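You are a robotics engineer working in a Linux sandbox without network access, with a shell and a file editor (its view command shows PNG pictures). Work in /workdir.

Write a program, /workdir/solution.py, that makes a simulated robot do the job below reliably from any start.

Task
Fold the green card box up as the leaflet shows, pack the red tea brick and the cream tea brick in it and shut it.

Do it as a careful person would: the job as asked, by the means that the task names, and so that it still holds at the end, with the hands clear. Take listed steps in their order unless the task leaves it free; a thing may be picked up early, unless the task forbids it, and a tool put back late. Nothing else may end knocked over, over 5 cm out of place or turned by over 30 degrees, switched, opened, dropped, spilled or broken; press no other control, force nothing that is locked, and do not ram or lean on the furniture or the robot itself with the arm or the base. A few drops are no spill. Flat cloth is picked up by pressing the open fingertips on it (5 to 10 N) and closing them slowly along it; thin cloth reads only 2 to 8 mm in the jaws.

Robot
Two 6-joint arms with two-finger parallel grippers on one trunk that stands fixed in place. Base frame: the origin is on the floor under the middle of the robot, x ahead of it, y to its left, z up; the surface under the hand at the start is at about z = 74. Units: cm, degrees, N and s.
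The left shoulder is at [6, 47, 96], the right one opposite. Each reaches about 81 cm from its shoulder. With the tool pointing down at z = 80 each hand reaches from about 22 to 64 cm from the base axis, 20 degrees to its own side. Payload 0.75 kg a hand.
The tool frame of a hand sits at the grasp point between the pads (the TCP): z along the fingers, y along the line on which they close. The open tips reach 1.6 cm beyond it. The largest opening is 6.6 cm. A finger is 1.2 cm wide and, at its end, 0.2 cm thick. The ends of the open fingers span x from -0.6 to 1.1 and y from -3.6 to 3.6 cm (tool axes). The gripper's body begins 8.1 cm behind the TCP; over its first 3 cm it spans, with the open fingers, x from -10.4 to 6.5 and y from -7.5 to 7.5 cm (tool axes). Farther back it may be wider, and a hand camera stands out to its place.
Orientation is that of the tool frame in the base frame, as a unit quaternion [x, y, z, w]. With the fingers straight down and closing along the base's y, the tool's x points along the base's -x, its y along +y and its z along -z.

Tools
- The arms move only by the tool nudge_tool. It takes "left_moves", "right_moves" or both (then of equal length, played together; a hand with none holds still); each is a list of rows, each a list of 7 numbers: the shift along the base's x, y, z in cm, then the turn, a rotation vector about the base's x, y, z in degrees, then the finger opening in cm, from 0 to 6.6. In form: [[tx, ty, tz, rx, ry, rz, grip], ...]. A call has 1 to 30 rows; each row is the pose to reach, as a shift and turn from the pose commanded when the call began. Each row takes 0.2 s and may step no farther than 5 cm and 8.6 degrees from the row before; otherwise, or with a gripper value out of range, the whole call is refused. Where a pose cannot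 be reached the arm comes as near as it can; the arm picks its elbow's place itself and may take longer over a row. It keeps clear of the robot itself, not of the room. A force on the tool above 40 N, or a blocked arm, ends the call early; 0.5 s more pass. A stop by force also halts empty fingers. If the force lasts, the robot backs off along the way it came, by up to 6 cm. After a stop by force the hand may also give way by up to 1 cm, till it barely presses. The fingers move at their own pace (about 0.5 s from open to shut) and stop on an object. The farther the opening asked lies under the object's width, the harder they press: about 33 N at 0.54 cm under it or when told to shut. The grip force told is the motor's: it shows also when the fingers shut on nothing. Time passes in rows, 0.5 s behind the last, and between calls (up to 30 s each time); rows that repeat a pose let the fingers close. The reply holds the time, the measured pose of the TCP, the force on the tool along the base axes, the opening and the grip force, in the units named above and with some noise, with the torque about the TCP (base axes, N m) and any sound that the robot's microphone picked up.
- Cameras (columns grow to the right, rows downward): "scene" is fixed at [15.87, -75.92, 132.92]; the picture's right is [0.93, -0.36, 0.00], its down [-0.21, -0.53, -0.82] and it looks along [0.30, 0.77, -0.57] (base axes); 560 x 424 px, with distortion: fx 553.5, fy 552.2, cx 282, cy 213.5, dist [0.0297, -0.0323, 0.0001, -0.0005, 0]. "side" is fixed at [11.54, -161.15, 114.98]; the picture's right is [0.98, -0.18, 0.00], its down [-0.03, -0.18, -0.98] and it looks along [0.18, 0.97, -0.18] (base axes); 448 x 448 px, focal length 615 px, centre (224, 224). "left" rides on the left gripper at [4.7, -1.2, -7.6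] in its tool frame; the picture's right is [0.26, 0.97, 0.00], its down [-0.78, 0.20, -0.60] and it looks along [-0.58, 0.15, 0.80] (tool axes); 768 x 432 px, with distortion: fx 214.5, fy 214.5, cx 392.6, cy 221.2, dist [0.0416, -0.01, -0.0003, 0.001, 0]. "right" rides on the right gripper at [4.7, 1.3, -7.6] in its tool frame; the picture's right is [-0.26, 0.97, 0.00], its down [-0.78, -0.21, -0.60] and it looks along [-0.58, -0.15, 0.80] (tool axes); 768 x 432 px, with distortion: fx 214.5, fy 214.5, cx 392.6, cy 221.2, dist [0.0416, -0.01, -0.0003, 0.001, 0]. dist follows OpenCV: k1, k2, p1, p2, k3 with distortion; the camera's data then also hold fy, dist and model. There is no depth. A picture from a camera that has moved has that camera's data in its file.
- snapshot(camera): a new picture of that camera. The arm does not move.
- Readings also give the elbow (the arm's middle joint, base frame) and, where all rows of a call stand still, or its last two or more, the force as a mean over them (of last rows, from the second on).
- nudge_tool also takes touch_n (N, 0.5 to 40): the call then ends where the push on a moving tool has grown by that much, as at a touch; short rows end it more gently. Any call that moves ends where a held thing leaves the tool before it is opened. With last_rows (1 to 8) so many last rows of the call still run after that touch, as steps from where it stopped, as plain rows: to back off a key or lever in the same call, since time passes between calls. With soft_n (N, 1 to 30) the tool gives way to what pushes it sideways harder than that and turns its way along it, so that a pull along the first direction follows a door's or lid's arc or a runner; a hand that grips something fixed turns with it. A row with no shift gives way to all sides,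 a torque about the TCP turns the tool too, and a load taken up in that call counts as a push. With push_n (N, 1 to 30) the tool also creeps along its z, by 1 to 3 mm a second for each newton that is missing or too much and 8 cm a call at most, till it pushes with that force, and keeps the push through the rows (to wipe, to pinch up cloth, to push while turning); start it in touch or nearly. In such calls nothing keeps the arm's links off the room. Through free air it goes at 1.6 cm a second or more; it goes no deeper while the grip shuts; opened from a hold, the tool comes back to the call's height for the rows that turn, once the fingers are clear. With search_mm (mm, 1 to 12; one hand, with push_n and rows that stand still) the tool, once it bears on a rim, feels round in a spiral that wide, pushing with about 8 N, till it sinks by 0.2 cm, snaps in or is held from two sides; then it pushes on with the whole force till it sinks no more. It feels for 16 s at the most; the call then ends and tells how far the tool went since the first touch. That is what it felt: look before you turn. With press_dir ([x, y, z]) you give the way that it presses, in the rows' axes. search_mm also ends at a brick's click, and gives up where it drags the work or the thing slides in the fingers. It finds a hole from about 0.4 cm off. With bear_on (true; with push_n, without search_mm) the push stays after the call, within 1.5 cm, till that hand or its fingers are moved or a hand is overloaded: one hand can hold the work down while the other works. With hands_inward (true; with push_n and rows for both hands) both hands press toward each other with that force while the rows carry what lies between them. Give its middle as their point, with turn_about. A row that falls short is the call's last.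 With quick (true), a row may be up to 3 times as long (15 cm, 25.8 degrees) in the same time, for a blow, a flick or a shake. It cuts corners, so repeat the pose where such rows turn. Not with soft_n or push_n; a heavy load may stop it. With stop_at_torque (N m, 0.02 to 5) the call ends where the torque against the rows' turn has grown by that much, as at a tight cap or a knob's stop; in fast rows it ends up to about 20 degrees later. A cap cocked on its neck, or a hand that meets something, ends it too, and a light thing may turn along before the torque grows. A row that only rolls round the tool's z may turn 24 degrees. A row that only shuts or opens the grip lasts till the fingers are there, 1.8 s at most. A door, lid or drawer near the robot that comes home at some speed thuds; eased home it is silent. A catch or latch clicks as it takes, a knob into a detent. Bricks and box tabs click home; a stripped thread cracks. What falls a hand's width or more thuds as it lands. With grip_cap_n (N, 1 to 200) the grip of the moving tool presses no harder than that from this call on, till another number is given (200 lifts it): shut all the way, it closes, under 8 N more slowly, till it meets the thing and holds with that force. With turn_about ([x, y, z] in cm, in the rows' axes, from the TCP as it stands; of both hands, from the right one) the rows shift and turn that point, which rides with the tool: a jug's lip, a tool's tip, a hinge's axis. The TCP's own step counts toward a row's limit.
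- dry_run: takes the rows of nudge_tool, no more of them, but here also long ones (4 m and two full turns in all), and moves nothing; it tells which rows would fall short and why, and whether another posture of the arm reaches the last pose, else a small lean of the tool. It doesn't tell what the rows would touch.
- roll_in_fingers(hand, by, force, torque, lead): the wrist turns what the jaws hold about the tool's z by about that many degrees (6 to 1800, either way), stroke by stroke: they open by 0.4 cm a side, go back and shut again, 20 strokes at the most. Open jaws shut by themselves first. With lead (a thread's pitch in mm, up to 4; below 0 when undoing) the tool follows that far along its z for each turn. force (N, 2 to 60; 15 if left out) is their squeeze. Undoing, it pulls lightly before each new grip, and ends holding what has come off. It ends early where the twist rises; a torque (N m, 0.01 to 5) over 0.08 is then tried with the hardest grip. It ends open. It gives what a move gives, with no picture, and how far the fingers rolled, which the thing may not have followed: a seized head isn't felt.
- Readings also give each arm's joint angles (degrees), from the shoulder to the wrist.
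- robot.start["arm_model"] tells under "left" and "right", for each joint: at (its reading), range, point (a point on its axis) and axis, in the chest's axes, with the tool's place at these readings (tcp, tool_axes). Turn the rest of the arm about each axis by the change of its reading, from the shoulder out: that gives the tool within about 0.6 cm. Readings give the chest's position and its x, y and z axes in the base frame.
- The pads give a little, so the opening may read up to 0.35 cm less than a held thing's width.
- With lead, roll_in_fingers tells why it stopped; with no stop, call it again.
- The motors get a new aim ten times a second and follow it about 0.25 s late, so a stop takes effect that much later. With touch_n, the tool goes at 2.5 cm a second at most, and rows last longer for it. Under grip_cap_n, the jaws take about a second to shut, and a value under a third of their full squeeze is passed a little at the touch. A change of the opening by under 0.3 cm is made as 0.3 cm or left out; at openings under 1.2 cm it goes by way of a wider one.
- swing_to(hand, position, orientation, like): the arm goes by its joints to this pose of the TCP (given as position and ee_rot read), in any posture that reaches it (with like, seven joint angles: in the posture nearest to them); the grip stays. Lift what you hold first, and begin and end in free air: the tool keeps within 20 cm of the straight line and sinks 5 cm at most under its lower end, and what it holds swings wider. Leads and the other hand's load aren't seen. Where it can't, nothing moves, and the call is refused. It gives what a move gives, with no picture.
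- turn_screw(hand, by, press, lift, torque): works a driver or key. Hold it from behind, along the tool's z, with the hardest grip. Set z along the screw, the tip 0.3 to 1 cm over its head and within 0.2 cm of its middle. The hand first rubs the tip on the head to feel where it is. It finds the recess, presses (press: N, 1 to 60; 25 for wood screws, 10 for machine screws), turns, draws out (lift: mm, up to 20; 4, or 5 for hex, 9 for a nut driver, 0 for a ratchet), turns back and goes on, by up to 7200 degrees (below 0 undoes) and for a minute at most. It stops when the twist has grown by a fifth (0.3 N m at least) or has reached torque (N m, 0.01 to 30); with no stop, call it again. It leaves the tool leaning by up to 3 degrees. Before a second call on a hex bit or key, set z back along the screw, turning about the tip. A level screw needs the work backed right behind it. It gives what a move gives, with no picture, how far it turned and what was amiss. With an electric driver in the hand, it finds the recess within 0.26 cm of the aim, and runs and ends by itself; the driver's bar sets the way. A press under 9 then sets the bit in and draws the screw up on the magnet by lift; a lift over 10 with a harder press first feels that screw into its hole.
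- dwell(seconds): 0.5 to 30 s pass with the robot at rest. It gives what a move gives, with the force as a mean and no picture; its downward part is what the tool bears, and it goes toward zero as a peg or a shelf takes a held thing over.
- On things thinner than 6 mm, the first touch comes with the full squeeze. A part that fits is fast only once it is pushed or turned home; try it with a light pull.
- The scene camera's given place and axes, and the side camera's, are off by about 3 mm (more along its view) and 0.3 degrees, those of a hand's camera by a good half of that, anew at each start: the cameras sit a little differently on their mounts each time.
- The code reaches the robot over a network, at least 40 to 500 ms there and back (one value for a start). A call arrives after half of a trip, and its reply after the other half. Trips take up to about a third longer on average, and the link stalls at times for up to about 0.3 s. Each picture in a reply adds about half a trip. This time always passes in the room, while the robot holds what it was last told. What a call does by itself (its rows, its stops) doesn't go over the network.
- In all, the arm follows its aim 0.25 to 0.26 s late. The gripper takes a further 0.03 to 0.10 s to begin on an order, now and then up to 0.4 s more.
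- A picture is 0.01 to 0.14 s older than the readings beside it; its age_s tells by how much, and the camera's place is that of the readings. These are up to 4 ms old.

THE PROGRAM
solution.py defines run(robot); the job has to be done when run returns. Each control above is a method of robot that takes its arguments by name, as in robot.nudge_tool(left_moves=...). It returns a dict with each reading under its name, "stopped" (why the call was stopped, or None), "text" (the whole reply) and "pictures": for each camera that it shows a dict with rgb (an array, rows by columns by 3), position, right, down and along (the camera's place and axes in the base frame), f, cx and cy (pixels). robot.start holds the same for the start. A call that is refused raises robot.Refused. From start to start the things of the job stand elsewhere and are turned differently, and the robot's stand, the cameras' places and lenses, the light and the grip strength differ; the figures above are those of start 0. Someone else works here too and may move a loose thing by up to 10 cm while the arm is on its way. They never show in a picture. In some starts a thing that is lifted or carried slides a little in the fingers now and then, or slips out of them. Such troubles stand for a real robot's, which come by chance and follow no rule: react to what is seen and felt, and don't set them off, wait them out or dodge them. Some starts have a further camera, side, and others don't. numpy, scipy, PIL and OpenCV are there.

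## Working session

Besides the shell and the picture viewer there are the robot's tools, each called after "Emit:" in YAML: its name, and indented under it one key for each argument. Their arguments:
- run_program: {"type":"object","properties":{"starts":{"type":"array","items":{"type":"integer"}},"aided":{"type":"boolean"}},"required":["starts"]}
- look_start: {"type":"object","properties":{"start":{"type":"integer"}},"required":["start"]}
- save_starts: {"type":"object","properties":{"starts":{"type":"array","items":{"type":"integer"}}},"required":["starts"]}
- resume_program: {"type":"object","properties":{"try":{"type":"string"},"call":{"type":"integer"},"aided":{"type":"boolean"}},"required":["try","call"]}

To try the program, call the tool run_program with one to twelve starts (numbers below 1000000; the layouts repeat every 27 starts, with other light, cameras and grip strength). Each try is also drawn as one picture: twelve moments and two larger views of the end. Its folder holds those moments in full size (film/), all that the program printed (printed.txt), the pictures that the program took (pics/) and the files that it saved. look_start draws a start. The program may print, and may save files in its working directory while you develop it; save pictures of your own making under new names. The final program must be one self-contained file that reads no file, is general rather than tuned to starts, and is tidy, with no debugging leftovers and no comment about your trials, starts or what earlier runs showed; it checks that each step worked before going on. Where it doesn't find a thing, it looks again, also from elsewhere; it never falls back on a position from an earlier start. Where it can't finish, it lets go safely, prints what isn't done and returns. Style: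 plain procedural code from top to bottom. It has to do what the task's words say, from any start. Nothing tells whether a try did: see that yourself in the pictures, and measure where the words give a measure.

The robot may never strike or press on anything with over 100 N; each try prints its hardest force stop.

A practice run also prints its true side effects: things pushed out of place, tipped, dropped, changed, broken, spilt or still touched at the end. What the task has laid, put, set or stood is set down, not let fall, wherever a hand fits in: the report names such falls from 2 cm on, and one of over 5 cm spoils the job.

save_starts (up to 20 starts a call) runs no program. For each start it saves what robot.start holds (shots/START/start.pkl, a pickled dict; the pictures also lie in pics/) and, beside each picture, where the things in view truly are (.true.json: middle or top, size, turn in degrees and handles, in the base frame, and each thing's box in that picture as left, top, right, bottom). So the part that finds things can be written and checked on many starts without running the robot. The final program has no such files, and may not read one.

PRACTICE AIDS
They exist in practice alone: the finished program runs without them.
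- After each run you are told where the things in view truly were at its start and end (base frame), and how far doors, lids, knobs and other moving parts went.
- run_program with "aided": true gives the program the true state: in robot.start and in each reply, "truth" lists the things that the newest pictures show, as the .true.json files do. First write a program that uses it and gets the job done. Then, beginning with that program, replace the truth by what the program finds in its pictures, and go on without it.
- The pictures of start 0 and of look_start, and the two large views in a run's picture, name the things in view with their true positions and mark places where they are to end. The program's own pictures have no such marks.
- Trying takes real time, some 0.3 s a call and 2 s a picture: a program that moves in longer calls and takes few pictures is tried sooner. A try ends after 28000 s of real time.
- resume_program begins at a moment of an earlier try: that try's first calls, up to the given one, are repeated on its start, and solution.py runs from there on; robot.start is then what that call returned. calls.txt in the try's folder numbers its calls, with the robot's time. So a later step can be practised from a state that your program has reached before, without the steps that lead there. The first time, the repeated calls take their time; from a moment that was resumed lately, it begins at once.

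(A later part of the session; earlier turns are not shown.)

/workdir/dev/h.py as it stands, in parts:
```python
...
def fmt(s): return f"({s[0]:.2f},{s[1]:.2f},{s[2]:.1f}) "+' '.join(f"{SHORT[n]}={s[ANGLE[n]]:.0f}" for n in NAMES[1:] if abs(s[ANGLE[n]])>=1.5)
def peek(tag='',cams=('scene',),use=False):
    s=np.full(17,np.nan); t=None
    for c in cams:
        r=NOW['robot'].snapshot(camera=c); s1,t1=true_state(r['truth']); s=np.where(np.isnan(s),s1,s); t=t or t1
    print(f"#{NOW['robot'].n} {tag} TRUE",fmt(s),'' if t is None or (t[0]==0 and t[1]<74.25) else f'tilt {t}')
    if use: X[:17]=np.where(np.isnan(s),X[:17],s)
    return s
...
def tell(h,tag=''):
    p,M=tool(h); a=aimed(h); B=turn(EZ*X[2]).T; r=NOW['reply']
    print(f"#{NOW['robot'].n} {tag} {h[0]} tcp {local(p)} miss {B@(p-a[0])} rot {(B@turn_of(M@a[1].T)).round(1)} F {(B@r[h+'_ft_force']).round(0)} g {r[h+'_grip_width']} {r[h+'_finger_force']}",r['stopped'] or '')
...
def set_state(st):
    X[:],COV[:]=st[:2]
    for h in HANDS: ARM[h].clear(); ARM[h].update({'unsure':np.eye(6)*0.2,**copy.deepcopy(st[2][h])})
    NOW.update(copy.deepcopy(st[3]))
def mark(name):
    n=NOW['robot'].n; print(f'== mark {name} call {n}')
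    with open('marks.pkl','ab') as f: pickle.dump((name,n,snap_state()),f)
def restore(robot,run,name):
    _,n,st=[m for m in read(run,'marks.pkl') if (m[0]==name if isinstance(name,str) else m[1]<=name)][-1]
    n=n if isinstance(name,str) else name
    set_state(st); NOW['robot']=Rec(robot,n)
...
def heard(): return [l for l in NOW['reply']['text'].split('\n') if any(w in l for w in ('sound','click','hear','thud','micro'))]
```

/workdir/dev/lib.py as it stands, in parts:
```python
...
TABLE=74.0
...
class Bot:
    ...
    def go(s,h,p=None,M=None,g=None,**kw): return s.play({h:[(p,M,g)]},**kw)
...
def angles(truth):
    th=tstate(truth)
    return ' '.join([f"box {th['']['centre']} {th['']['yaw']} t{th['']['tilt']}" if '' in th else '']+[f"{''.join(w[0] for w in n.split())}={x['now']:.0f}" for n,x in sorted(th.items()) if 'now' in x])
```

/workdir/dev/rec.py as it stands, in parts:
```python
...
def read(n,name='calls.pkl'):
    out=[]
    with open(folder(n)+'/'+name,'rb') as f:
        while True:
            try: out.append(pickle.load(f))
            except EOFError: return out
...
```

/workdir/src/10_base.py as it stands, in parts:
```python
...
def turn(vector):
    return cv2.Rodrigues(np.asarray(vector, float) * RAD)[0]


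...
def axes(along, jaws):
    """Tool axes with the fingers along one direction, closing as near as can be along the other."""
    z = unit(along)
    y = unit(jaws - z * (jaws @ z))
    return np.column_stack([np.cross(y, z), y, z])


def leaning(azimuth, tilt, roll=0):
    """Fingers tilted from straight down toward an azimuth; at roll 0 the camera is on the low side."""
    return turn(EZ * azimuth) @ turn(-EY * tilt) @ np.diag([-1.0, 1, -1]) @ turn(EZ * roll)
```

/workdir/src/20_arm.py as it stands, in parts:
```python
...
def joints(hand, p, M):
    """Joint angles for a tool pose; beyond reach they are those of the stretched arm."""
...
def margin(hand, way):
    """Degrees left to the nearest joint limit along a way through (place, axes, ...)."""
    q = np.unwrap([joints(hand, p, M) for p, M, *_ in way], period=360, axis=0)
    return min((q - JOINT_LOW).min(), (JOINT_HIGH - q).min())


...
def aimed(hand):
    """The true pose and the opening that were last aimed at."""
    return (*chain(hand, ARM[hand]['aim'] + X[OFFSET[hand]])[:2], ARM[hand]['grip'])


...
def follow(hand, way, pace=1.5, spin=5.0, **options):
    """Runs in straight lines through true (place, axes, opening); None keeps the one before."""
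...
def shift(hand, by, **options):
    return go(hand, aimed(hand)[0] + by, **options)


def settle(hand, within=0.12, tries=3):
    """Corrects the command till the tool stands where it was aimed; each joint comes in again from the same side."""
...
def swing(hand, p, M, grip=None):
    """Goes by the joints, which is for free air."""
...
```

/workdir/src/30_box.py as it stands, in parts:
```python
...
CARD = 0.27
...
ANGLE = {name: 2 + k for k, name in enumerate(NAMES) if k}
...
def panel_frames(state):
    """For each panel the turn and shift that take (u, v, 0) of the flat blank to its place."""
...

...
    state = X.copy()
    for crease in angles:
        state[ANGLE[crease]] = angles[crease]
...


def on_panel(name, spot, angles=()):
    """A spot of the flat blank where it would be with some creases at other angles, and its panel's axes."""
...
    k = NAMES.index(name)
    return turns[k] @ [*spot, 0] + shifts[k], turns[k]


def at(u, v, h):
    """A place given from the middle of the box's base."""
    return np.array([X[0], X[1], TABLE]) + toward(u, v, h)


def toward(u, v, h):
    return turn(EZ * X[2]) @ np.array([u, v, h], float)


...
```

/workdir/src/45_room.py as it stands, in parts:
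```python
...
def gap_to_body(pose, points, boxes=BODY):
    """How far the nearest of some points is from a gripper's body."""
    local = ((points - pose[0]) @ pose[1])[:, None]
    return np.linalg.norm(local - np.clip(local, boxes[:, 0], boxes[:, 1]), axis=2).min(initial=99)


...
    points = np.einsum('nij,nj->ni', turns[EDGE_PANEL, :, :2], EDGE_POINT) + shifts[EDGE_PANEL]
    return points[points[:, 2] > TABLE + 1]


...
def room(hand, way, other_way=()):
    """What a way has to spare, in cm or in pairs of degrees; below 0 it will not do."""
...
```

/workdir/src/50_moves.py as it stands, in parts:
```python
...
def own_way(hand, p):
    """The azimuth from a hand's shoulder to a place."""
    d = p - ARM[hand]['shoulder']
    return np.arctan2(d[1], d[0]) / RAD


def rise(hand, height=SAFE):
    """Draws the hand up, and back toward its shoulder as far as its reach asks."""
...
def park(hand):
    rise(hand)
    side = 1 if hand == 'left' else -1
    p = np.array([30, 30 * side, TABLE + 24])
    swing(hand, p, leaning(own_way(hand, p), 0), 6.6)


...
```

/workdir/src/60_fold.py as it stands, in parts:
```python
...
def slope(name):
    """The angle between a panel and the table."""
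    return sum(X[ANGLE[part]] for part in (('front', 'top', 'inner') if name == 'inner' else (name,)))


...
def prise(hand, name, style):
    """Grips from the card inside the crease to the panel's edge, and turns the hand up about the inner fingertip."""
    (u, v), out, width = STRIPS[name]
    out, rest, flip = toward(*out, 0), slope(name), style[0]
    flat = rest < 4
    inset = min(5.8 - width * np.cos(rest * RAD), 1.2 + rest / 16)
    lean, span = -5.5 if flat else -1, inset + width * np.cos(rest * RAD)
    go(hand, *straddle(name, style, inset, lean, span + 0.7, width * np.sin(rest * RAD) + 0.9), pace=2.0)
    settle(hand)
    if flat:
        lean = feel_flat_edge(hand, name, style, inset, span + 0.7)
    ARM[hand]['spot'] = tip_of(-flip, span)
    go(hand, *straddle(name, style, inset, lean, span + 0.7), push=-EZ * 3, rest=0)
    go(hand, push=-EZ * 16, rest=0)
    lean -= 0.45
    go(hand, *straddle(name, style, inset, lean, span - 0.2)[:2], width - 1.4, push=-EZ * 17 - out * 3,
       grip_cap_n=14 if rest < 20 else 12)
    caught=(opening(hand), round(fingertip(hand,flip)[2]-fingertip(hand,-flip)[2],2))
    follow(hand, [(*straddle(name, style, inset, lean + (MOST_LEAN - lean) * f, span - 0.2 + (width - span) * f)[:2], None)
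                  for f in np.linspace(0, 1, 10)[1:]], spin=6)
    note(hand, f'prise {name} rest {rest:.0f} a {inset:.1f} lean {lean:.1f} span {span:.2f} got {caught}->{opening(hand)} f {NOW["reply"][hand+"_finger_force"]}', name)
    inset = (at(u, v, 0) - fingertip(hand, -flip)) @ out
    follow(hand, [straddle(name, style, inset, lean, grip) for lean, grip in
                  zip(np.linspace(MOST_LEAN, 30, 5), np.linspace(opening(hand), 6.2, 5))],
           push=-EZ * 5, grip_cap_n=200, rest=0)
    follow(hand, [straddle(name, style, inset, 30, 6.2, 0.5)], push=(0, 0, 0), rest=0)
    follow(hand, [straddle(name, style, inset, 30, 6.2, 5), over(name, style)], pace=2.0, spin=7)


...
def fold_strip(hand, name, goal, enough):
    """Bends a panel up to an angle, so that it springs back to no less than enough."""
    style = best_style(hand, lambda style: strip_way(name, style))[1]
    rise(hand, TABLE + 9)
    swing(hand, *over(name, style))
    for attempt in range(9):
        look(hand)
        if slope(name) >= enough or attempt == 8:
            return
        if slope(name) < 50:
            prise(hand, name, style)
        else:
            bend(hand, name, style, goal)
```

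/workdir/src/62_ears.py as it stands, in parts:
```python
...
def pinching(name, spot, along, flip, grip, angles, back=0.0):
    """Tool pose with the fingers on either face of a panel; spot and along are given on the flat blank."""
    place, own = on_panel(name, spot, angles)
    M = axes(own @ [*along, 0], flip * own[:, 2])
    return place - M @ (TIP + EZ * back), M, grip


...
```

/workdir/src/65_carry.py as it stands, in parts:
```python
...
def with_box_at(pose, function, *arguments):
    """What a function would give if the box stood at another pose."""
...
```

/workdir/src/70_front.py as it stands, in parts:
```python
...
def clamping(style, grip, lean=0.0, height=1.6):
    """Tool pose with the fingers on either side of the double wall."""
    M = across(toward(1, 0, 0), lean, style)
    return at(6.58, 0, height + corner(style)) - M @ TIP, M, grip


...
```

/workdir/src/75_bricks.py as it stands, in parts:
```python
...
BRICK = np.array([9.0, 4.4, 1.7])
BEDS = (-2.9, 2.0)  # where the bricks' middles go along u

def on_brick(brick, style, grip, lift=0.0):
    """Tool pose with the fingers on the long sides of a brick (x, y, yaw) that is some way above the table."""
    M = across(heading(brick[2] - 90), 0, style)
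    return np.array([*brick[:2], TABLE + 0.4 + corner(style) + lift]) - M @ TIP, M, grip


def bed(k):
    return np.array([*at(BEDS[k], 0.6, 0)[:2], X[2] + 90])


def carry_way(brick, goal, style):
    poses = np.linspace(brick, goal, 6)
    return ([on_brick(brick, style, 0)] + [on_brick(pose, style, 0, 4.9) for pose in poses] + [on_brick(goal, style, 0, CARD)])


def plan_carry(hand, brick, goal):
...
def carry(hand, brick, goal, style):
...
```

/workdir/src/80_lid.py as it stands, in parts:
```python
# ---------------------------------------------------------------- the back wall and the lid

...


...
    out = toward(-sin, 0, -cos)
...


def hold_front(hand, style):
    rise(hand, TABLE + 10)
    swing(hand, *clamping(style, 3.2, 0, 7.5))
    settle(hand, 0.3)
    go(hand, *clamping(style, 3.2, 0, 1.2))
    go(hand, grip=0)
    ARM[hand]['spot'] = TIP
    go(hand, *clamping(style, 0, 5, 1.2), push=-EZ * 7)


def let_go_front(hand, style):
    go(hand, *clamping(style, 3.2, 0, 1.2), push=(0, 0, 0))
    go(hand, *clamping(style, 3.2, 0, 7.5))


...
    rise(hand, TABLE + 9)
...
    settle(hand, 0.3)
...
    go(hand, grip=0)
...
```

Emit:
resume_program:
  try: "runs/063_start20"
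  call: 498
  aided: true

```text
start 20: the program ran to its end; ended at 973 s after 25 calls; force stops 0; side effects: brick box front is still touched; brick box inner is still touched; brick box lid is still touched; picture: runs/064_start20/film.png
truly, at the start (base frame, cm): green card box middle [40.9, 8.6, 74.1], turned 14.0 degrees; tea brick middle [40.4, -22.4, 74.8], turned -54.0 degrees; green card box inside top [40.9, 8.8, 74.3], turned 14.0 degrees; tea brick middle [54.5, -25.3, 74.8], turned -113.0 degrees; green card box inner wall middle [44.2, -4.7, 74.1], turned to 0.0 degrees (shut 90.0, open 0.0); green card box left side middle [31.5, 6.4, 74.1], turned to 0.0 degrees (shut 90.0, open 0.0); green card box left front ear middle [33.7, -2.5, 74.1], turned to -0.0 degrees (shut 90.0, open 0.0); green card box wall top middle [43.6, -2.4, 74.1], turned to -0.0 degrees (shut 90.0, open 0.0); green card box left back ear middle [29.4, 15.0, 74.1], turned to 0.0 degrees (shut 90.0, open 0.0); green card box front wall middle [43.1, -0.1, 74.1], turned to -0.0 degrees (shut 90.0, open 0.0); green card box back wall middle [38.8, 17.4, 74.1], turned to -0.0 degrees (shut 90.0, open 0.0); green card box left lid wing middle [28.3, 23.8, 74.1], turned to 0.0 degrees (shut 90.0, open 0.0); green card box right front ear middle [52.5, 2.1, 74.1], turned to -0.0 degrees (shut 90.0, open 0.0); green card box lid middle [36.8, 25.6, 74.1], turned to 0.0 degrees (shut 90.0, open 0.0); green card box right side middle [50.4, 10.9, 74.1], turned to 0.0 degrees (shut 90.0, open 0.0); green card box right back ear middle [48.3, 19.6, 74.1], turned to 0.0 degrees (shut 90.0, open 0.0)
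truly, at the end (base frame, cm): green card box middle [47.1, 6.9, 74.1], turned 30.0 degrees; tea brick middle [40.4, -22.4, 74.8], turned -54.0 degrees; green card box inside top [47.1, 7.0, 74.3], turned 30.0 degrees; tea brick middle [54.5, -25.3, 74.8], turned -113.0 degrees; green card box wall top middle [50.4, 1.2, 78.3], turned to 84.7 degrees (shut 90.0, open 0.0); green card box inner wall middle [50.2, 1.5, 76.3], turned to 96.0 degrees (shut 90.0, open 0.0); green card box front wall middle [50.6, 0.9, 76.2], turned to 90.6 degrees (shut 90.0, open 0.0); green card box lid flap middle [43.2, 13.8, 89.8], turned to 97.6 degrees (shut 90.0, open 0.0); green card box left front ear middle [46.0, -1.4, 76.2], turned to 90.0 degrees (shut 90.0, open 0.0); green card box right front ear middle [54.9, 3.7, 76.2], turned to 90.0 degrees (shut 90.0, open 0.0); green card box lid middle [42.4, 15.2, 83.6], turned to 41.7 degrees (shut 90.0, open 0.0); green card box left lid wing middle [37.0, 10.3, 83.9], turned to 94.4 degrees (shut 90.0, open 0.0); green card box left side middle [40.5, 3.0, 76.2], turned to 88.8 degrees (shut 90.0, open 0.0); green card box right lid wing middle [49.5, 17.6, 83.9], turned to 82.1 degrees (shut 90.0, open 0.0); green card box right side middle [53.8, 10.7, 76.2], turned to 88.8 degrees (shut 90.0, open 0.0); green card box left back ear middle [39.2, 10.0, 76.2], turned to 87.0 degrees (shut 90.0, open 0.0)
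truly, parts that move: green card box inner wall turns from 90 (shut) to 0 (open) degrees: 0 at the start, 0 to 96.8 on the way, 96 at the end; green card box left side turns from 90 (shut) to 0 (open) degrees: 0 at the start, 0 to 88.8 on the way, 88.8 at the end; green card box left front ear turns from 90 (shut) to 0 (open) degrees: -0 at the start, -0 to 90 on the way, 90 at the end; green card box wall top turns from 90 (shut) to 0 (open) degrees: -0 at the start, -0 to 84.7 on the way, 84.7 at the end; green card box left back ear turns from 90 (shut) to 0 (open) degrees: 0 at the start, 0 to 87.2 on the way, 87 at the end; green card box front wall turns from 90 (shut) to 0 (open) degrees: -0 at the start, -0 to 90.6 on the way, 90.6 at the end; green card box back wall turns from 90 (shut) to 0 (open) degrees: -0 at the start, -0.1 to 0.1 on the way, -0 at the end; green card box left lid wing turns from 90 (shut) to 0 (open) degrees: 0 at the start, 0 to 157.8 on the way, 94.4 at the end
start 500 [ 46.7    7.24 -59.68] back=nan lid=-0.5 be+=86.5 be-=87.0 s+=88.8 s-=88.8
25 505 [ 46.9    7.07 -59.71] back=nan lid=6.3 be+=nan be-=87.0 s+=88.8 s-=88.8
40 508 [ 47.14   6.9  -60.19] back=nan lid=17.0 be+=nan be-=87.0 s+=88.8 s-=88.8
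50 511 [ 47.13   6.87 -59.91] back=nan lid=33.0 be+=nan be-=87.0 s+=88.8 s-=88.8
58 514 [ 47.13   6.87 -59.91] back=nan lid=37.3 be+=nan be-=87.0 s+=88.8 s-=88.8
66 517 [ 47.13   6.87 -59.91] back=nan lid=40.4 be+=nan be-=87.0 s+=88.8 s-=88.8
74 520 [ 47.13   6.87 -59.91] back=nan lid=41.7 be+=nan be-=87.0 s+=88.8 s-=88.8
82 523 [ 47.13   6.87 -59.91] back=nan lid=41.7 be+=nan be-=87.0 s+=88.8 s-=88.8
```

```bash
cd /workdir
python - <<'E'
s=open('src/45_room.py').read()
s=s.replace('''def raised_card():
    """Points along the edges of the card that stand up from the table."""
    turns, shifts = panel_frames(X)
''','''def raised_card(angles=()):
    """Points along the edges of the card that stand up from the table, with some creases at other angles."""
    turns, shifts = panel_frames(state_with(angles))
''')
open('src/45_room.py','w').write(s)
s=open('src/30_box.py').read()
s=s.replace('''def on_panel(name, spot, angles=()):
    """A spot of the flat blank where it would be with some creases at other angles, and its panel's axes."""
    state = X.copy()
    for crease in angles:
        state[ANGLE[crease]] = angles[crease]
    turns, shifts = panel_frames(state)
''','''def state_with(angles):
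    state = X.copy()
    for crease in angles:
        state[ANGLE[crease]] = angles[crease]
    return state


def on_panel(name, spot, angles=()):
    """A spot of the flat blank where it would be with some creases at other angles, and its panel's axes."""
    turns, shifts = panel_frames(state_with(angles))
''')
open('src/30_box.py','w').write(s)
open('src/80_lid.py','w').write('''# ---------------------------------------------------------------- the back wall and the lid

def holding_flap(flip, back, flap, grip, away=0.0):
    """Tool pose with the fingers on either face of the flap."""
    return pinching('flap', (-25.3, 0), (1, 0), flip, grip, dict(back=back, lid=0, flap=flap), away)


def behind_lid(back, lid, away=0.0, ahead=0.0, depth=None):
    """Tool pose with the shut fingers against the lid's outer face: at its end while it is low, then near its crease."""
    end, own = on_panel('lid', (-23.8, 0), dict(back=back, lid=lid))
    tilt = np.interp(back + lid, (25, 70, 120, 180), (22, 36, 36, 25))
    depth = np.interp(back + lid, (72, 100), (2.5, 7.3)) if depth is None else depth
    M, (cos, sin) = leaning(X[2], tilt), ray(max(back + lid, 104 - tilt))
    out = toward(-sin, 0, -cos)
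    tip = end + toward(cos, 0, -sin) * depth + out * (CARD / 2 + 0.6 * abs(out @ M[:, 0]) + away)
    return tip + toward(ahead, 0, 0) - M @ TIP, M, 0.0


def hold_front(hand, style):
    rise(hand, TABLE + 10)
    swing(hand, *clamping(style, 3.2, 0, 7.5))
    settle(hand, 0.3)
    go(hand, *clamping(style, 3.2, 0, 1.2))
    go(hand, grip=0)
    ARM[hand]['spot'] = TIP
    go(hand, *clamping(style, 0, 5, 1.2), push=-EZ * 7)


def let_go_front(hand, style):
    go(hand, *clamping(style, 3.2, 0, 1.2), push=(0, 0, 0))
    go(hand, *clamping(style, 3.2, 0, 7.5))


def lift_lid(hand, flip):
    """Lifts the lid and the back wall by the flap."""
    flap = X[ANGLE['flap']]
    rise(hand, TABLE + 9)
    swing(hand, *holding_flap(flip, 0, flap, 3, 5))
    settle(hand, 0.3)
    go(hand, *holding_flap(flip, 0, flap, 3))
    go(hand, grip=0)
    ARM[hand]['spot'] = TIP
    for back in (12, 24, 36, 48):
        cos, sin = ray(back)
        go(hand, *holding_flap(flip, back, flap + (88 - flap) * back / 48, 0),
           push=toward(2 * sin - 3 * cos, 0, 2 * cos + 3 * sin), rest=0)
    tell(hand,'48'); peek('',(hand,'side','scene'))
    NOW['robot'].dwell(seconds=5)
    go(hand, *holding_flap(flip, 28, flap - 3, 0), push=(0, 0, 0))
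    go(hand, grip=3.5)
    go(hand, *holding_flap(flip, 28, flap - 3, 3.5, 5))


def push_back_up(hand):
    """Gets behind the lid and pushes till the back wall stands."""
    back, lid = X[ANGLE['back']] - 4, X[ANGLE['lid']]
    p, M, grip = behind_lid(back, lid, 2.0)
    rise(hand, p[2] + 10)
    swing(hand, p + EZ * 9, M, grip)
    go(hand, p)
    ARM[hand]['spot'] = TIP
    follow(hand, [behind_lid(back + (92 - back) * f, lid + 12 * f, ahead=0.8 * f) for f in np.linspace(0, 1, 14)])
    tell(hand,'90'); peek('',(hand,'side','scene'))


def raise_back(hand):
    lid = X[ANGLE['lid']]
    push_back_up(hand)
    NOW['robot'].dwell(seconds=10)
    follow(hand, [behind_lid(back, lid) for back in np.linspace(90, 48, 8)] + [behind_lid(48, lid, 1.5)])
    shift(hand, EZ * 8)


def plan_fence(hand):
    """The best way for a hand to stand before the front wall, clear of the lid's sweep: room and pose."""
    card = np.vstack([raised_card(dict(back=90, lid=lid)) for lid in range(20, 91, 10)])
    other_way, best = [behind_lid(90, 50), behind_lid(90, 90), behind_lid(90, 90, depth=2.0)], (-np.inf, None)
    for skew in (0, 20, 40, 60, 80):
        for tilt in (18, 26, 34, 42):
            for roll in (0, 45, -45, 90, -90, 135, -135):
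                M = leaning(own_way(hand, at(8, 0, 0)) + skew, tilt, roll)
                p = at(8.1, 0, 0.4) - M @ TIP
                most = min(1.5, margin(hand, [(p, M), (p - M[:, 2] * 6, M)]) / 2 - 1) - 0.005 * tilt
                if most > best[0]:
                    spare = min(most, gap_to_body((p, M), card) - 1, room(hand, [(p, M)], other_way))
                    best = (spare, (p, M, 0.0)) if spare > best[0] else best
    return best


def shut(hand):
    """Pushes the lid up, over and home."""
    start = X[ANGLE['lid']] + 12
    push_back_up(hand)
    for goal in (35, 50, 60, 70, 80, 90):
        follow(hand, [behind_lid(90, lid, ahead=1.0) for lid in np.linspace(start, goal, 3)[1:]], pace=1.0)
        start = goal
        tell(hand,f'{goal}'); print(heard(),end=''); peek('',(hand,'side','scene'))
    go(hand, *behind_lid(90, 90, depth=2.0), push=toward(2, 0, -5), pace=1.0)
    tell(hand,f'slid'); print(heard(),end=''); peek('',(hand,'side'))
    go(hand, push=-EZ * 12, rest=4)
    tell(hand,f'press'); print(heard(),end=''); peek('',(hand,'side'))
    go(hand, push=(0, 0, 0))
    shift(hand, EZ * 2, pace=0.4); peek('',(hand,'side'))
    shift(hand, EZ * 10)
''')
E
cat > dev/t12.py <<'E'
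from h import *
class R: pass
restore(R(),63,'held')
print(fmt(X))
for flip in (1,-1):
    way=[holding_flap(flip,b,102+(88-102)*b/48,0) for b in (0,12,24,36,48)]
    print(flip,[round(room('left',[w],[aimed('right')]),1) for w in way],joints('left',*way[-1][:2]))
way=[behind_lid(24+68*f,12*f) for f in np.linspace(0,1,7)]+[behind_lid(90,l) for l in (30,60,90)]
print([round(room('left',[w],[aimed('right')]),1) for w in way]); print([round(room('left',[w]),1) for w in way])
t=time.time(); sp,pose=plan_fence('right'); print(sp,turn(EZ*X[2]).T@pose[1],joints('right',*pose[:2]),time.time()-t)
X[ANGLE['back']]=54
for k,b in enumerate(((40.4,-22.4,-54),(54.5,-25.3,-113))):
    spare,b,style=plan_carry('right',np.array(b),bed(k)); print(spare,b,style,gap_to_body(on_brick(bed(k),style,0),raised_card()),[round(room('right',[w]),1) for w in carry_way(b,bed(k),style)])
E
cd dev; python t12.py
```

```text
Traceback (most recent call last):
  File "/workdir/dev/t12.py", line 3, in <module>
    restore(R(),63,'held')
    ~~~~~~~^^^^^^^^^^^^^^^
  File "/workdir/dev/h.py", line 50, in restore
    set_state(st); NOW['robot']=Rec(robot,n)
                                ~~~^^^^^^^^^
  File "/workdir/dev/rec.py", line 21, in __init__
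    s.rb=robot; s.Refused=robot.Refused; s.n=n; s.f=open('calls.pkl','wb'); s.start=robot.start
                          ^^^^^^^^^^^^^
AttributeError: 'R' object has no attribute 'Refused'
```

```bash
cd /workdir/dev; cat rec.py; cat >> h.py <<'E'
def offline(run,name):
    _,n,st=[m for m in read(run,'marks.pkl') if (m[0]==name if isinstance(name,str) else m[1]<=name)][-1]; set_state(st)
E
sed -i "s/^class R: pass//; s/restore(R(),63,'held')/offline(63,'held')/" t12.py; python t12.py
```

```text
import pickle,glob,os,json,sys,io,cv2,numpy as np,time
def pack(r):
    r=dict(r)
    if r.get('pictures'): r['pictures']={k:dict(v,rgb=cv2.imencode('.png',v['rgb'],[cv2.IMWRITE_PNG_COMPRESSION,1])[1]) for k,v in r['pictures'].items()}
    return r
def unpack(r):
    r=dict(r)
    if r.get('pictures'): r['pictures']={k:dict(v,rgb=cv2.imdecode(v['rgb'],1)) for k,v in r['pictures'].items()}
    return r
def folder(n):
    n=str(n).split('_'); return sorted(glob.glob(f'/workdir/runs/{int(n[0]):03d}_start'+(n[1] if n[1:] else '*')))[0]
def read(n,name='calls.pkl'):
    out=[]
    with open(folder(n)+'/'+name,'rb') as f:
        while True:
            try: out.append(pickle.load(f))
            except EOFError: return out
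class Rec:
    """records every reply; numbering goes on from n"""
    def __init__(s,robot,n=0):
        s.rb=robot; s.Refused=robot.Refused; s.n=n; s.f=open('calls.pkl','wb'); s.start=robot.start
        for k in range(n): s.keep(('old',{},{}))
        s.keep(('start',{},pack(s.start)))
    def keep(s,x): pickle.dump(x,s.f); s.f.flush()
    def __getattr__(s,name):
        def call(**kw):
            r=getattr(s.rb,name)(**kw); s.n+=1; s.keep((name,kw,pack(r))); return r
        return call
(47.00,6.98,-59.5) front=89 top=83 inner=96 flap=102 s+=89 fe+=90 be+=86 w+=82 s-=89 fe-=90 be-=87 w-=94
1 [np.float64(6.1), np.float64(7.0), np.float64(4.8), np.float64(2.8), np.float64(0.4)] [-44.22  49.92  55.31  12.51 119.15 106.89]
-1 [np.float64(6.1), np.float64(7.1), np.float64(4.9), np.float64(2.9), np.float64(0.3)] [-43.53  50.42  54.36  13.11 119.45 -72.25]
[np.float64(2.9), np.float64(4.4), np.float64(5.1), np.float64(5.2), np.float64(5.0), np.float64(4.3), np.float64(3.7), np.float64(2.6), np.float64(-1.5), np.float64(-2.5)]
[np.float64(2.9), np.float64(4.4), np.float64(5.1), np.float64(5.2), np.float64(5.0), np.float64(4.3), np.float64(3.7), np.float64(3.8), np.float64(6.8), np.float64(8.4)]
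0.9652215887543685 [[-0.04  0.83 -0.55]
 [ 0.88  0.29  0.38]
 [ 0.47 -0.47 -0.74]] [ 36.36  59.65  61.66  51.24  41.02 140.36] 0.11699724197387695
-2.9389882917185166 [ 40.4 -22.4 -54. ] (1, 32) 0.0 [np.float64(2.9), np.float64(7.8), np.float64(7.8), np.float64(7.6), np.float64(7.8), np.float64(5.9), np.float64(0.1), np.float64(-2.2)]
0.11927791826375161 [ 54.5 -25.3  67. ] (-1, 32) 0.7388769040976266 [np.float64(3.8), np.float64(8.7), np.float64(8.7), np.float64(6.2), np.float64(6.3), np.float64(8.4), np.float64(3.1), np.float64(0.8)]
```

```bash
cd /workdir; cat > solution.py <<'E'
import sys; sys.path.insert(0,'/workdir/dev')
from h import *
def run(robot):
    restore(robot,63,'held'); st=(-1,32)
    lift_lid('left',1); peek('',('left','side','scene'),use=True); mark('lifted')
    if X[ANGLE['back']]<5: X[ANGLE['back']]=26
    raise_back('left'); park('left'); peek('',('left','side','scene'),use=True); mark('raised')
    goal=np.array([46,2,-60.])
    follow('right',[with_box_at(p,clamping,st,0,0,1.2) for p in np.linspace(X[:3],goal,4)[1:]],push=(0,0,0)); X[:3]=goal
    let_go_front('right',st); peek('',('right','scene','side'),use=True); mark('back')
    for k,b in enumerate(((40.4,-22.4,-54),(54.5,-25.3,-113))):
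        spare,b,style=plan_carry('right',np.array(b),bed(k)); print(spare,b,style)
        carry('right',b,bed(k),style); peek('',('right','scene','side'),use=True)
    mark('packed')
    sp,pose=plan_fence('right'); print(sp); pin('right',pose,8); mark('fence')
    shut('left'); park('left'); peek('end',('scene','side'))
E
sed -i 's/^BEDS = (-2.9, 2.0)/BEDS = (-2.6, 2.6)/; s/at(BEDS\[k\], 0.6, 0)/at(BEDS[k], 1.3, 0)/' src/75_bricks.py
```

```text
(no output)
```

Emit:
resume_program:
  try: "runs/063_start20"
  call: 482
  aided: true

```text
start 20: the program ran to its end; ended at 1094 s after 105 calls; force stops 1, the hardest at 40 N; side effects: brick box front is still touched; brick box lid is still touched; picture: runs/065_start20/film.png
truly, at the start (base frame, cm): green card box middle [40.9, 8.6, 74.1], turned 14.0 degrees; tea brick middle [40.4, -22.4, 74.8], turned -54.0 degrees; green card box inside top [40.9, 8.8, 74.3], turned 14.0 degrees; tea brick middle [54.5, -25.3, 74.8], turned -113.0 degrees; green card box inner wall middle [44.2, -4.7, 74.1], turned to 0.0 degrees (shut 90.0, open 0.0); green card box left side middle [31.5, 6.4, 74.1], turned to 0.0 degrees (shut 90.0, open 0.0); green card box left front ear middle [33.7, -2.5, 74.1], turned to -0.0 degrees (shut 90.0, open 0.0); green card box wall top middle [43.6, -2.4, 74.1], turned to -0.0 degrees (shut 90.0, open 0.0); green card box left back ear middle [29.4, 15.0, 74.1], turned to 0.0 degrees (shut 90.0, open 0.0); green card box front wall middle [43.1, -0.1, 74.1], turned to -0.0 degrees (shut 90.0, open 0.0); green card box back wall middle [38.8, 17.4, 74.1], turned to -0.0 degrees (shut 90.0, open 0.0); green card box left lid wing middle [28.3, 23.8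, 74.1], turned to 0.0 degrees (shut 90.0, open 0.0); green card box right front ear middle [52.5, 2.1, 74.1], turned to -0.0 degrees (shut 90.0, open 0.0); green card box lid middle [36.8, 25.6, 74.1], turned to 0.0 degrees (shut 90.0, open 0.0); green card box right side middle [50.4, 10.9, 74.1], turned to 0.0 degrees (shut 90.0, open 0.0); green card box right back ear middle [48.3, 19.6, 74.1], turned to 0.0 degrees (shut 90.0, open 0.0)
truly, at the end (base frame, cm): green card box middle [50.8, -3.7, 74.1], turned 22.0 degrees; green card box inside top [50.8, -3.5, 74.3], turned 22.0 degrees; tea brick middle [52.6, -5.0, 75.1], turned -159.0 degrees; green card box lid middle [50.0, -1.6, 82.7], turned to 44.6 degrees (shut 90.0, open 0.0); green card box front wall middle [53.4, -10.1, 76.2], turned to 89.3 degrees (shut 90.0, open 0.0); green card box inner wall middle [53.2, -9.4, 76.3], turned to 94.4 degrees (shut 90.0, open 0.0); green card box wall top middle [53.3, -9.8, 78.3], turned to 84.5 degrees (shut 90.0, open 0.0); green card box left front ear middle [48.5, -11.7, 76.2], turned to 89.5 degrees (shut 90.0, open 0.0); green card box back wall middle [48.3, 2.7, 76.2], turned to 91.2 degrees (shut 90.0, open 0.0); green card box right lid wing middle [57.5, 0.1, 81.9], turned to 74.0 degrees (shut 90.0, open 0.0); green card box left lid wing middle [43.9, -5.4, 81.8], turned to 94.3 degrees (shut 90.0, open 0.0); green card box right side middle [58.0, -0.8, 76.2], turned to 88.3 degrees (shut 90.0, open 0.0); green card box left side middle [43.7, -6.5, 76.2], turned to 88.8 degrees (shut 90.0, open 0.0); box leaflet middle [79.2, 4.1, 87.3], turned -96.0 degrees
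truly, parts that move: green card box inner wall turns from 90 (shut) to 0 (open) degrees: 0 at the start, 0 to 96.8 on the way, 94.4 at the end; green card box left side turns from 90 (shut) to 0 (open) degrees: 0 at the start, 0 to 88.8 on the way, 88.8 at the end; green card box left front ear turns from 90 (shut) to 0 (open) degrees: -0 at the start, -0 to 90 on the way, 89.5 at the end; green card box wall top turns from 90 (shut) to 0 (open) degrees: -0 at the start, -0 to 84.7 on the way, 84.5 at the end; green card box left back ear turns from 90 (shut) to 0 (open) degrees: 0 at the start, 0 to 90.1 on the way, 90.1 at the end; green card box front wall turns from 90 (shut) to 0 (open) degrees: -0 at the start, -0 to 90.6 on the way, 89.3 at the end; green card box back wall turns from 90 (shut) to 0 (open) degrees: -0 at the start, -0.1 to 91.3 on the way, 91.2 at the end; green card box left lid wing turns from 90 (shut) to 0 (open) degrees: 0 at the start, 0 to 157.8 on the way, 94.3 at the end
.1 -0.4] F [ 3. -6.  3.] g 4.37 11.8 
#536  TRUE (45.46,2.12,-58.9) front=89 top=84 inner=94 back=46 flap=99 s+=89 be+=87 w+=82 s-=89 be-=88 w-=94 
1.1040665064105968 [ 54.5 -25.3  67. ] (-1, 18)
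#540 gripped r tcp [28.18 -6.64  2.08] miss [-0.1  -0.07 -0.24] rot [-0.1  0.   0.1] F [-1. -3.  2.] g 4.37 12.4 
#544 over r tcp [2.66 1.27 7.88] miss [0.06 0.17 0.47] rot [ 0.5 -0.2  0.2] F [ 3. -5.  0.] g 4.37 12.5 
#546  TRUE (45.46,2.12,-58.9) front=89 top=84 inner=94 back=46 flap=99 s+=89 be+=87 w+=82 s-=89 w-=94 
#547 down r tcp [2.54 0.87 2.82] miss [-0.06 -0.22  0.23] rot [-0.2 -0.   0.3] F [ 2. -4.  4.] g 4.37 11.6 
#552  TRUE (45.80,1.60,-58.5) front=89 top=84 inner=94 back=46 flap=99 s+=89 be+=87 w+=82 s-=89 be-=88 w-=94 
== mark packed call 552
1.0149225377967184
== mark fence call 556
#559 90 l tcp [-6.    0.15 10.92] miss [-0.17  0.15 -0.38] rot [-0.1  0.5 -0.2] F [-8. -3.  2.] g 0.0 24.1 
#562  TRUE (46.24,0.78,-57.8) front=89 top=84 inner=94 back=91 lid=11 flap=99 s+=89 be+=90 w+=82 s-=89 be-=90 w-=94 
#563 35 l tcp [-3.95  0.27 10.29] miss [-0.21  0.27 -0.27] rot [-0.1  0.5  0.3] F [-8. -1.  1.] g 0.0 24.5 
[]#566  TRUE (46.26,0.78,-57.8) front=89 top=84 inner=94 back=91 lid=32 flap=99 s+=89 be+=90 w+=82 s-=89 w-=94 
#567 50 l tcp [-2.61  0.38  9.56] miss [-0.14  0.38 -0.04] rot [0.2 0.1 0.5] F [-9. -1.  5.] g 0.0 24.6 
[]#570  TRUE (46.46,0.54,-59.0) front=89 top=84 inner=94 back=91 lid=45 flap=99 s+=89 be+=90 w+=82 s-=89 w-=94 
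#571 60 l tcp [-1.74  0.6   9.59] miss [0.05 0.6  0.8 ] rot [ 0.2 -0.8  0.3] F [-12.  -1.   9.] g 0.0 24.5 
[]#574  TRUE (46.90,-0.10,-61.3) front=89 top=84 inner=94 back=91 lid=45 s+=88 be+=95 w+=79 s-=89 w-=94 
#575 70 l tcp [-1.02  0.89  9.56] miss [0.33 0.89 1.53] rot [ 0.4 -1.2  0.4] F [-17.  -2.  17.] g 0.0 24.3 
[]#578  TRUE (47.44,-0.52,-62.9) front=89 top=84 inner=94 back=91 lid=45 s+=88 be+=98 w+=76 s-=89 w-=94 
#579 80 l tcp [-0.52  1.03  9.55] miss [0.5  1.03 2.34] rot [ 0.7 -2.2  0.8] F [-19.  -2.  21.] g 0.0 24.5 
[]#582  TRUE (47.78,-0.88,-64.0) front=89 top=84 inner=94 back=91 lid=45 s+=88 be+=98 w+=75 s-=89 w-=94 
#583 90 l tcp [-0.05  1.18  9.52] miss [0.78 1.18 3.16] rot [ 0.9 -2.9  0.9] F [-22.  -2.  25.] g 0.0 24.7 
[]#586  TRUE (48.10,-1.16,-64.6) front=89 top=84 inner=94 back=91 lid=45 s+=88 be+=99 w+=74 s-=89 w-=94 
#587 !! ended early: stopped in row 6 (left hand): the force on the tool passed its limit at 40 N (the readings are from after the stop); the commanded pose is now the measured one []
```

```bash
cd /workdir; cut -c1-200 runs/065_start20/printed.txt | head -18; python dev/show.py 65 left,side,right 492 500 505 509 517 530 531 536 545 551 561 565 569 573 -s 0.7 -c 4; python - <<'E'
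import sys; sys.path.insert(0,'dev')
from rec import *
print([(n,x[1]['camera']) for n,x in enumerate(read('65')) if x[0]=='snapshot'])
E
```

```text
#490 48 l tcp [-15.65  -0.42  15.29] miss [ 0.23 -0.07  0.35] rot [-0.1 -1.1 -0.4] F [-7. -3. -3.] g 0.2 33.2 
#493  TRUE (46.80,7.17,-59.7) front=91 top=85 inner=96 lid=12 flap=81 s+=89 be+=86 w+=82 s-=89 fe-=90 be-=87 w-=94 
#500  TRUE (46.83,7.15,-59.9) front=91 top=85 inner=96 flap=99 s+=89 be+=86 w+=82 s-=89 fe-=90 be-=87 w-=94 
== mark lifted call 500
#504 90 l tcp [-6.23  0.19 10.91] miss [-0.33  0.19 -0.4 ] rot [0.1 0.2 0.1] F [-5. -1.  1.] g 0.0 25.5 
#507  TRUE (47.34,6.70,-60.2) front=91 top=85 inner=96 back=91 lid=10 flap=99 s+=89 be+=90 w+=82 s-=89 be-=90 w-=94 
#514  TRUE (47.34,6.70,-60.2) front=91 top=85 inner=96 back=47 flap=99 s+=89 be+=87 w+=82 s-=89 w-=94 
== mark raised call 514
#520  TRUE (45.46,2.12,-58.9) front=89 top=84 inner=94 back=47 flap=99 s+=89 be+=87 w+=82 s-=89 be-=88 w-=94 
== mark back call 520
0.9149334935894035 [ 40.4 -22.4 -54. ] (1, 25)
#524 gripped r tcp [ 17.36 -17.09   1.94] miss [ 0.01 -0.01 -0.1 ] rot [-0.1  0.2 -0.2] F [ 1. -4.  2.] g 4.37 11.9 
#528 over r tcp [-2.59  0.14  7.09] miss [ 0.01 -0.11 -0.05] rot [ 0.   0.3 -0.1] F [ 3. -7.  0.] g 4.37 11.5 
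#530  TRUE (45.46,2.12,-58.9) front=89 top=84 inner=94 back=47 flap=99 s+=89 be+=87 w+=82 s-=89 be-=88 w-=94 
#531 down r tcp [-2.36 -0.08  2.03] miss [ 0.24 -0.32 -0.28] rot [-0.7 -0.1 -0.4] F [ 3. -6.  3.] g 4.37 11.8 
#536  TRUE (45.46,2.12,-58.9) front=89 top=84 inner=94 back=46 flap=99 s+=89 be+=87 w+=82 s-=89 be-=88 w-=94 
1.1040665064105968 [ 54.5 -25.3  67. ] (-1, 18)
#540 gripped r tcp [28.18 -6.64  2.08] miss [-0.1  -0.07 -0.24] rot [-0.1  0.   0.1] F [-1. -3.  2.] g 4.37 12.4 
[492, 505, 530, 536, 545, 561, 565, 569, 573]
[(491, 'left'), (492, 'side'), (493, 'scene'), (498, 'left'), (499, 'side'), (500, 'scene'), (505, 'left'), (506, 'side'), (507, 'scene'), (512, 'left'), (513, 'side'), (514, 'scene'), (518, 'right'), (519, 'scene'), (520, 'side'), (529, 'right'), (530, 'side'), (534, 'right'), (535, 'scene'), (536, 'side'), (545, 'right'), (546, 'side'), (550, 'right'), (551, 'scene'), (552, 'side'), (560, 'left'), (561, 'side'), (562, 'scene'), (564, 'left'), (565, 'side'), (566, 'scene'), (568, 'left'), (569, 'side'), (570, 'scene'), (572, 'left'), (573, 'side'), (574, 'scene'), (576, 'left'), (577, 'side'), (578, 'scene'), (580, 'left'), (581, 'side'), (582, 'scene'), (584, 'left'), (585, 'side'), (586, 'scene')]
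```

```bash
cd /workdir; python dev/show.py 65 left,side,right 492 506 513 529 534 550 561 568 569 -s 0.75 -c 3
```

```text
[492, 506, 513, 529, 534, 550, 561, 568, 569]
```

View /workdir/v.png

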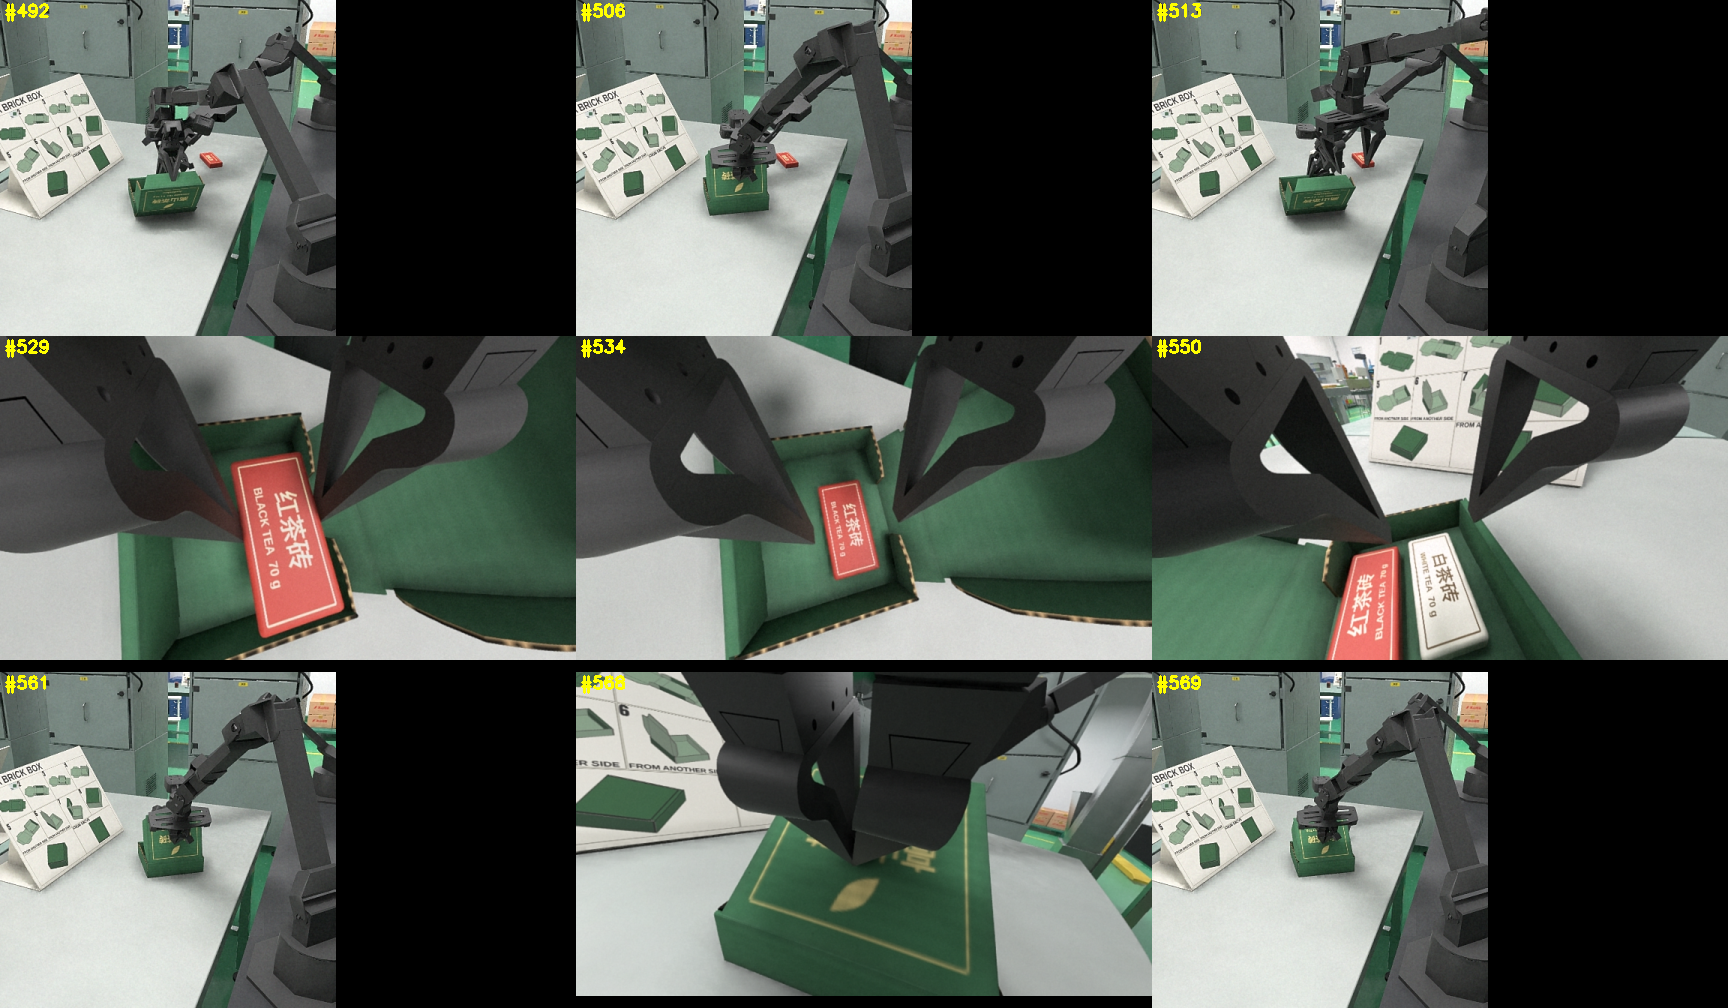

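```bash
cd /workdir
python - <<'E'
s=open('src/60_fold.py').read()
s=s.replace("inset = min(5.8 - width * np.cos(rest * RAD), 1.2 + rest / 16)","inset = min(5.8 - width * np.cos(rest * RAD), 1.2 + rest / 16, 2.4)")
s=s.replace("if slope(name) < 50:","if slope(name) < 36:")
open('src/60_fold.py','w').write(s)
s=open('solution.py').read()
s=s.replace("restore(robot,63,'held'); st=(-1,32)","restore(robot,63,'flap'); st=(-1,32)\n    fold_strip('left','wing+',163,88); hold_front('right',st)")
open('solution.py','w').write(s)
E
```

```text
(no output)
```

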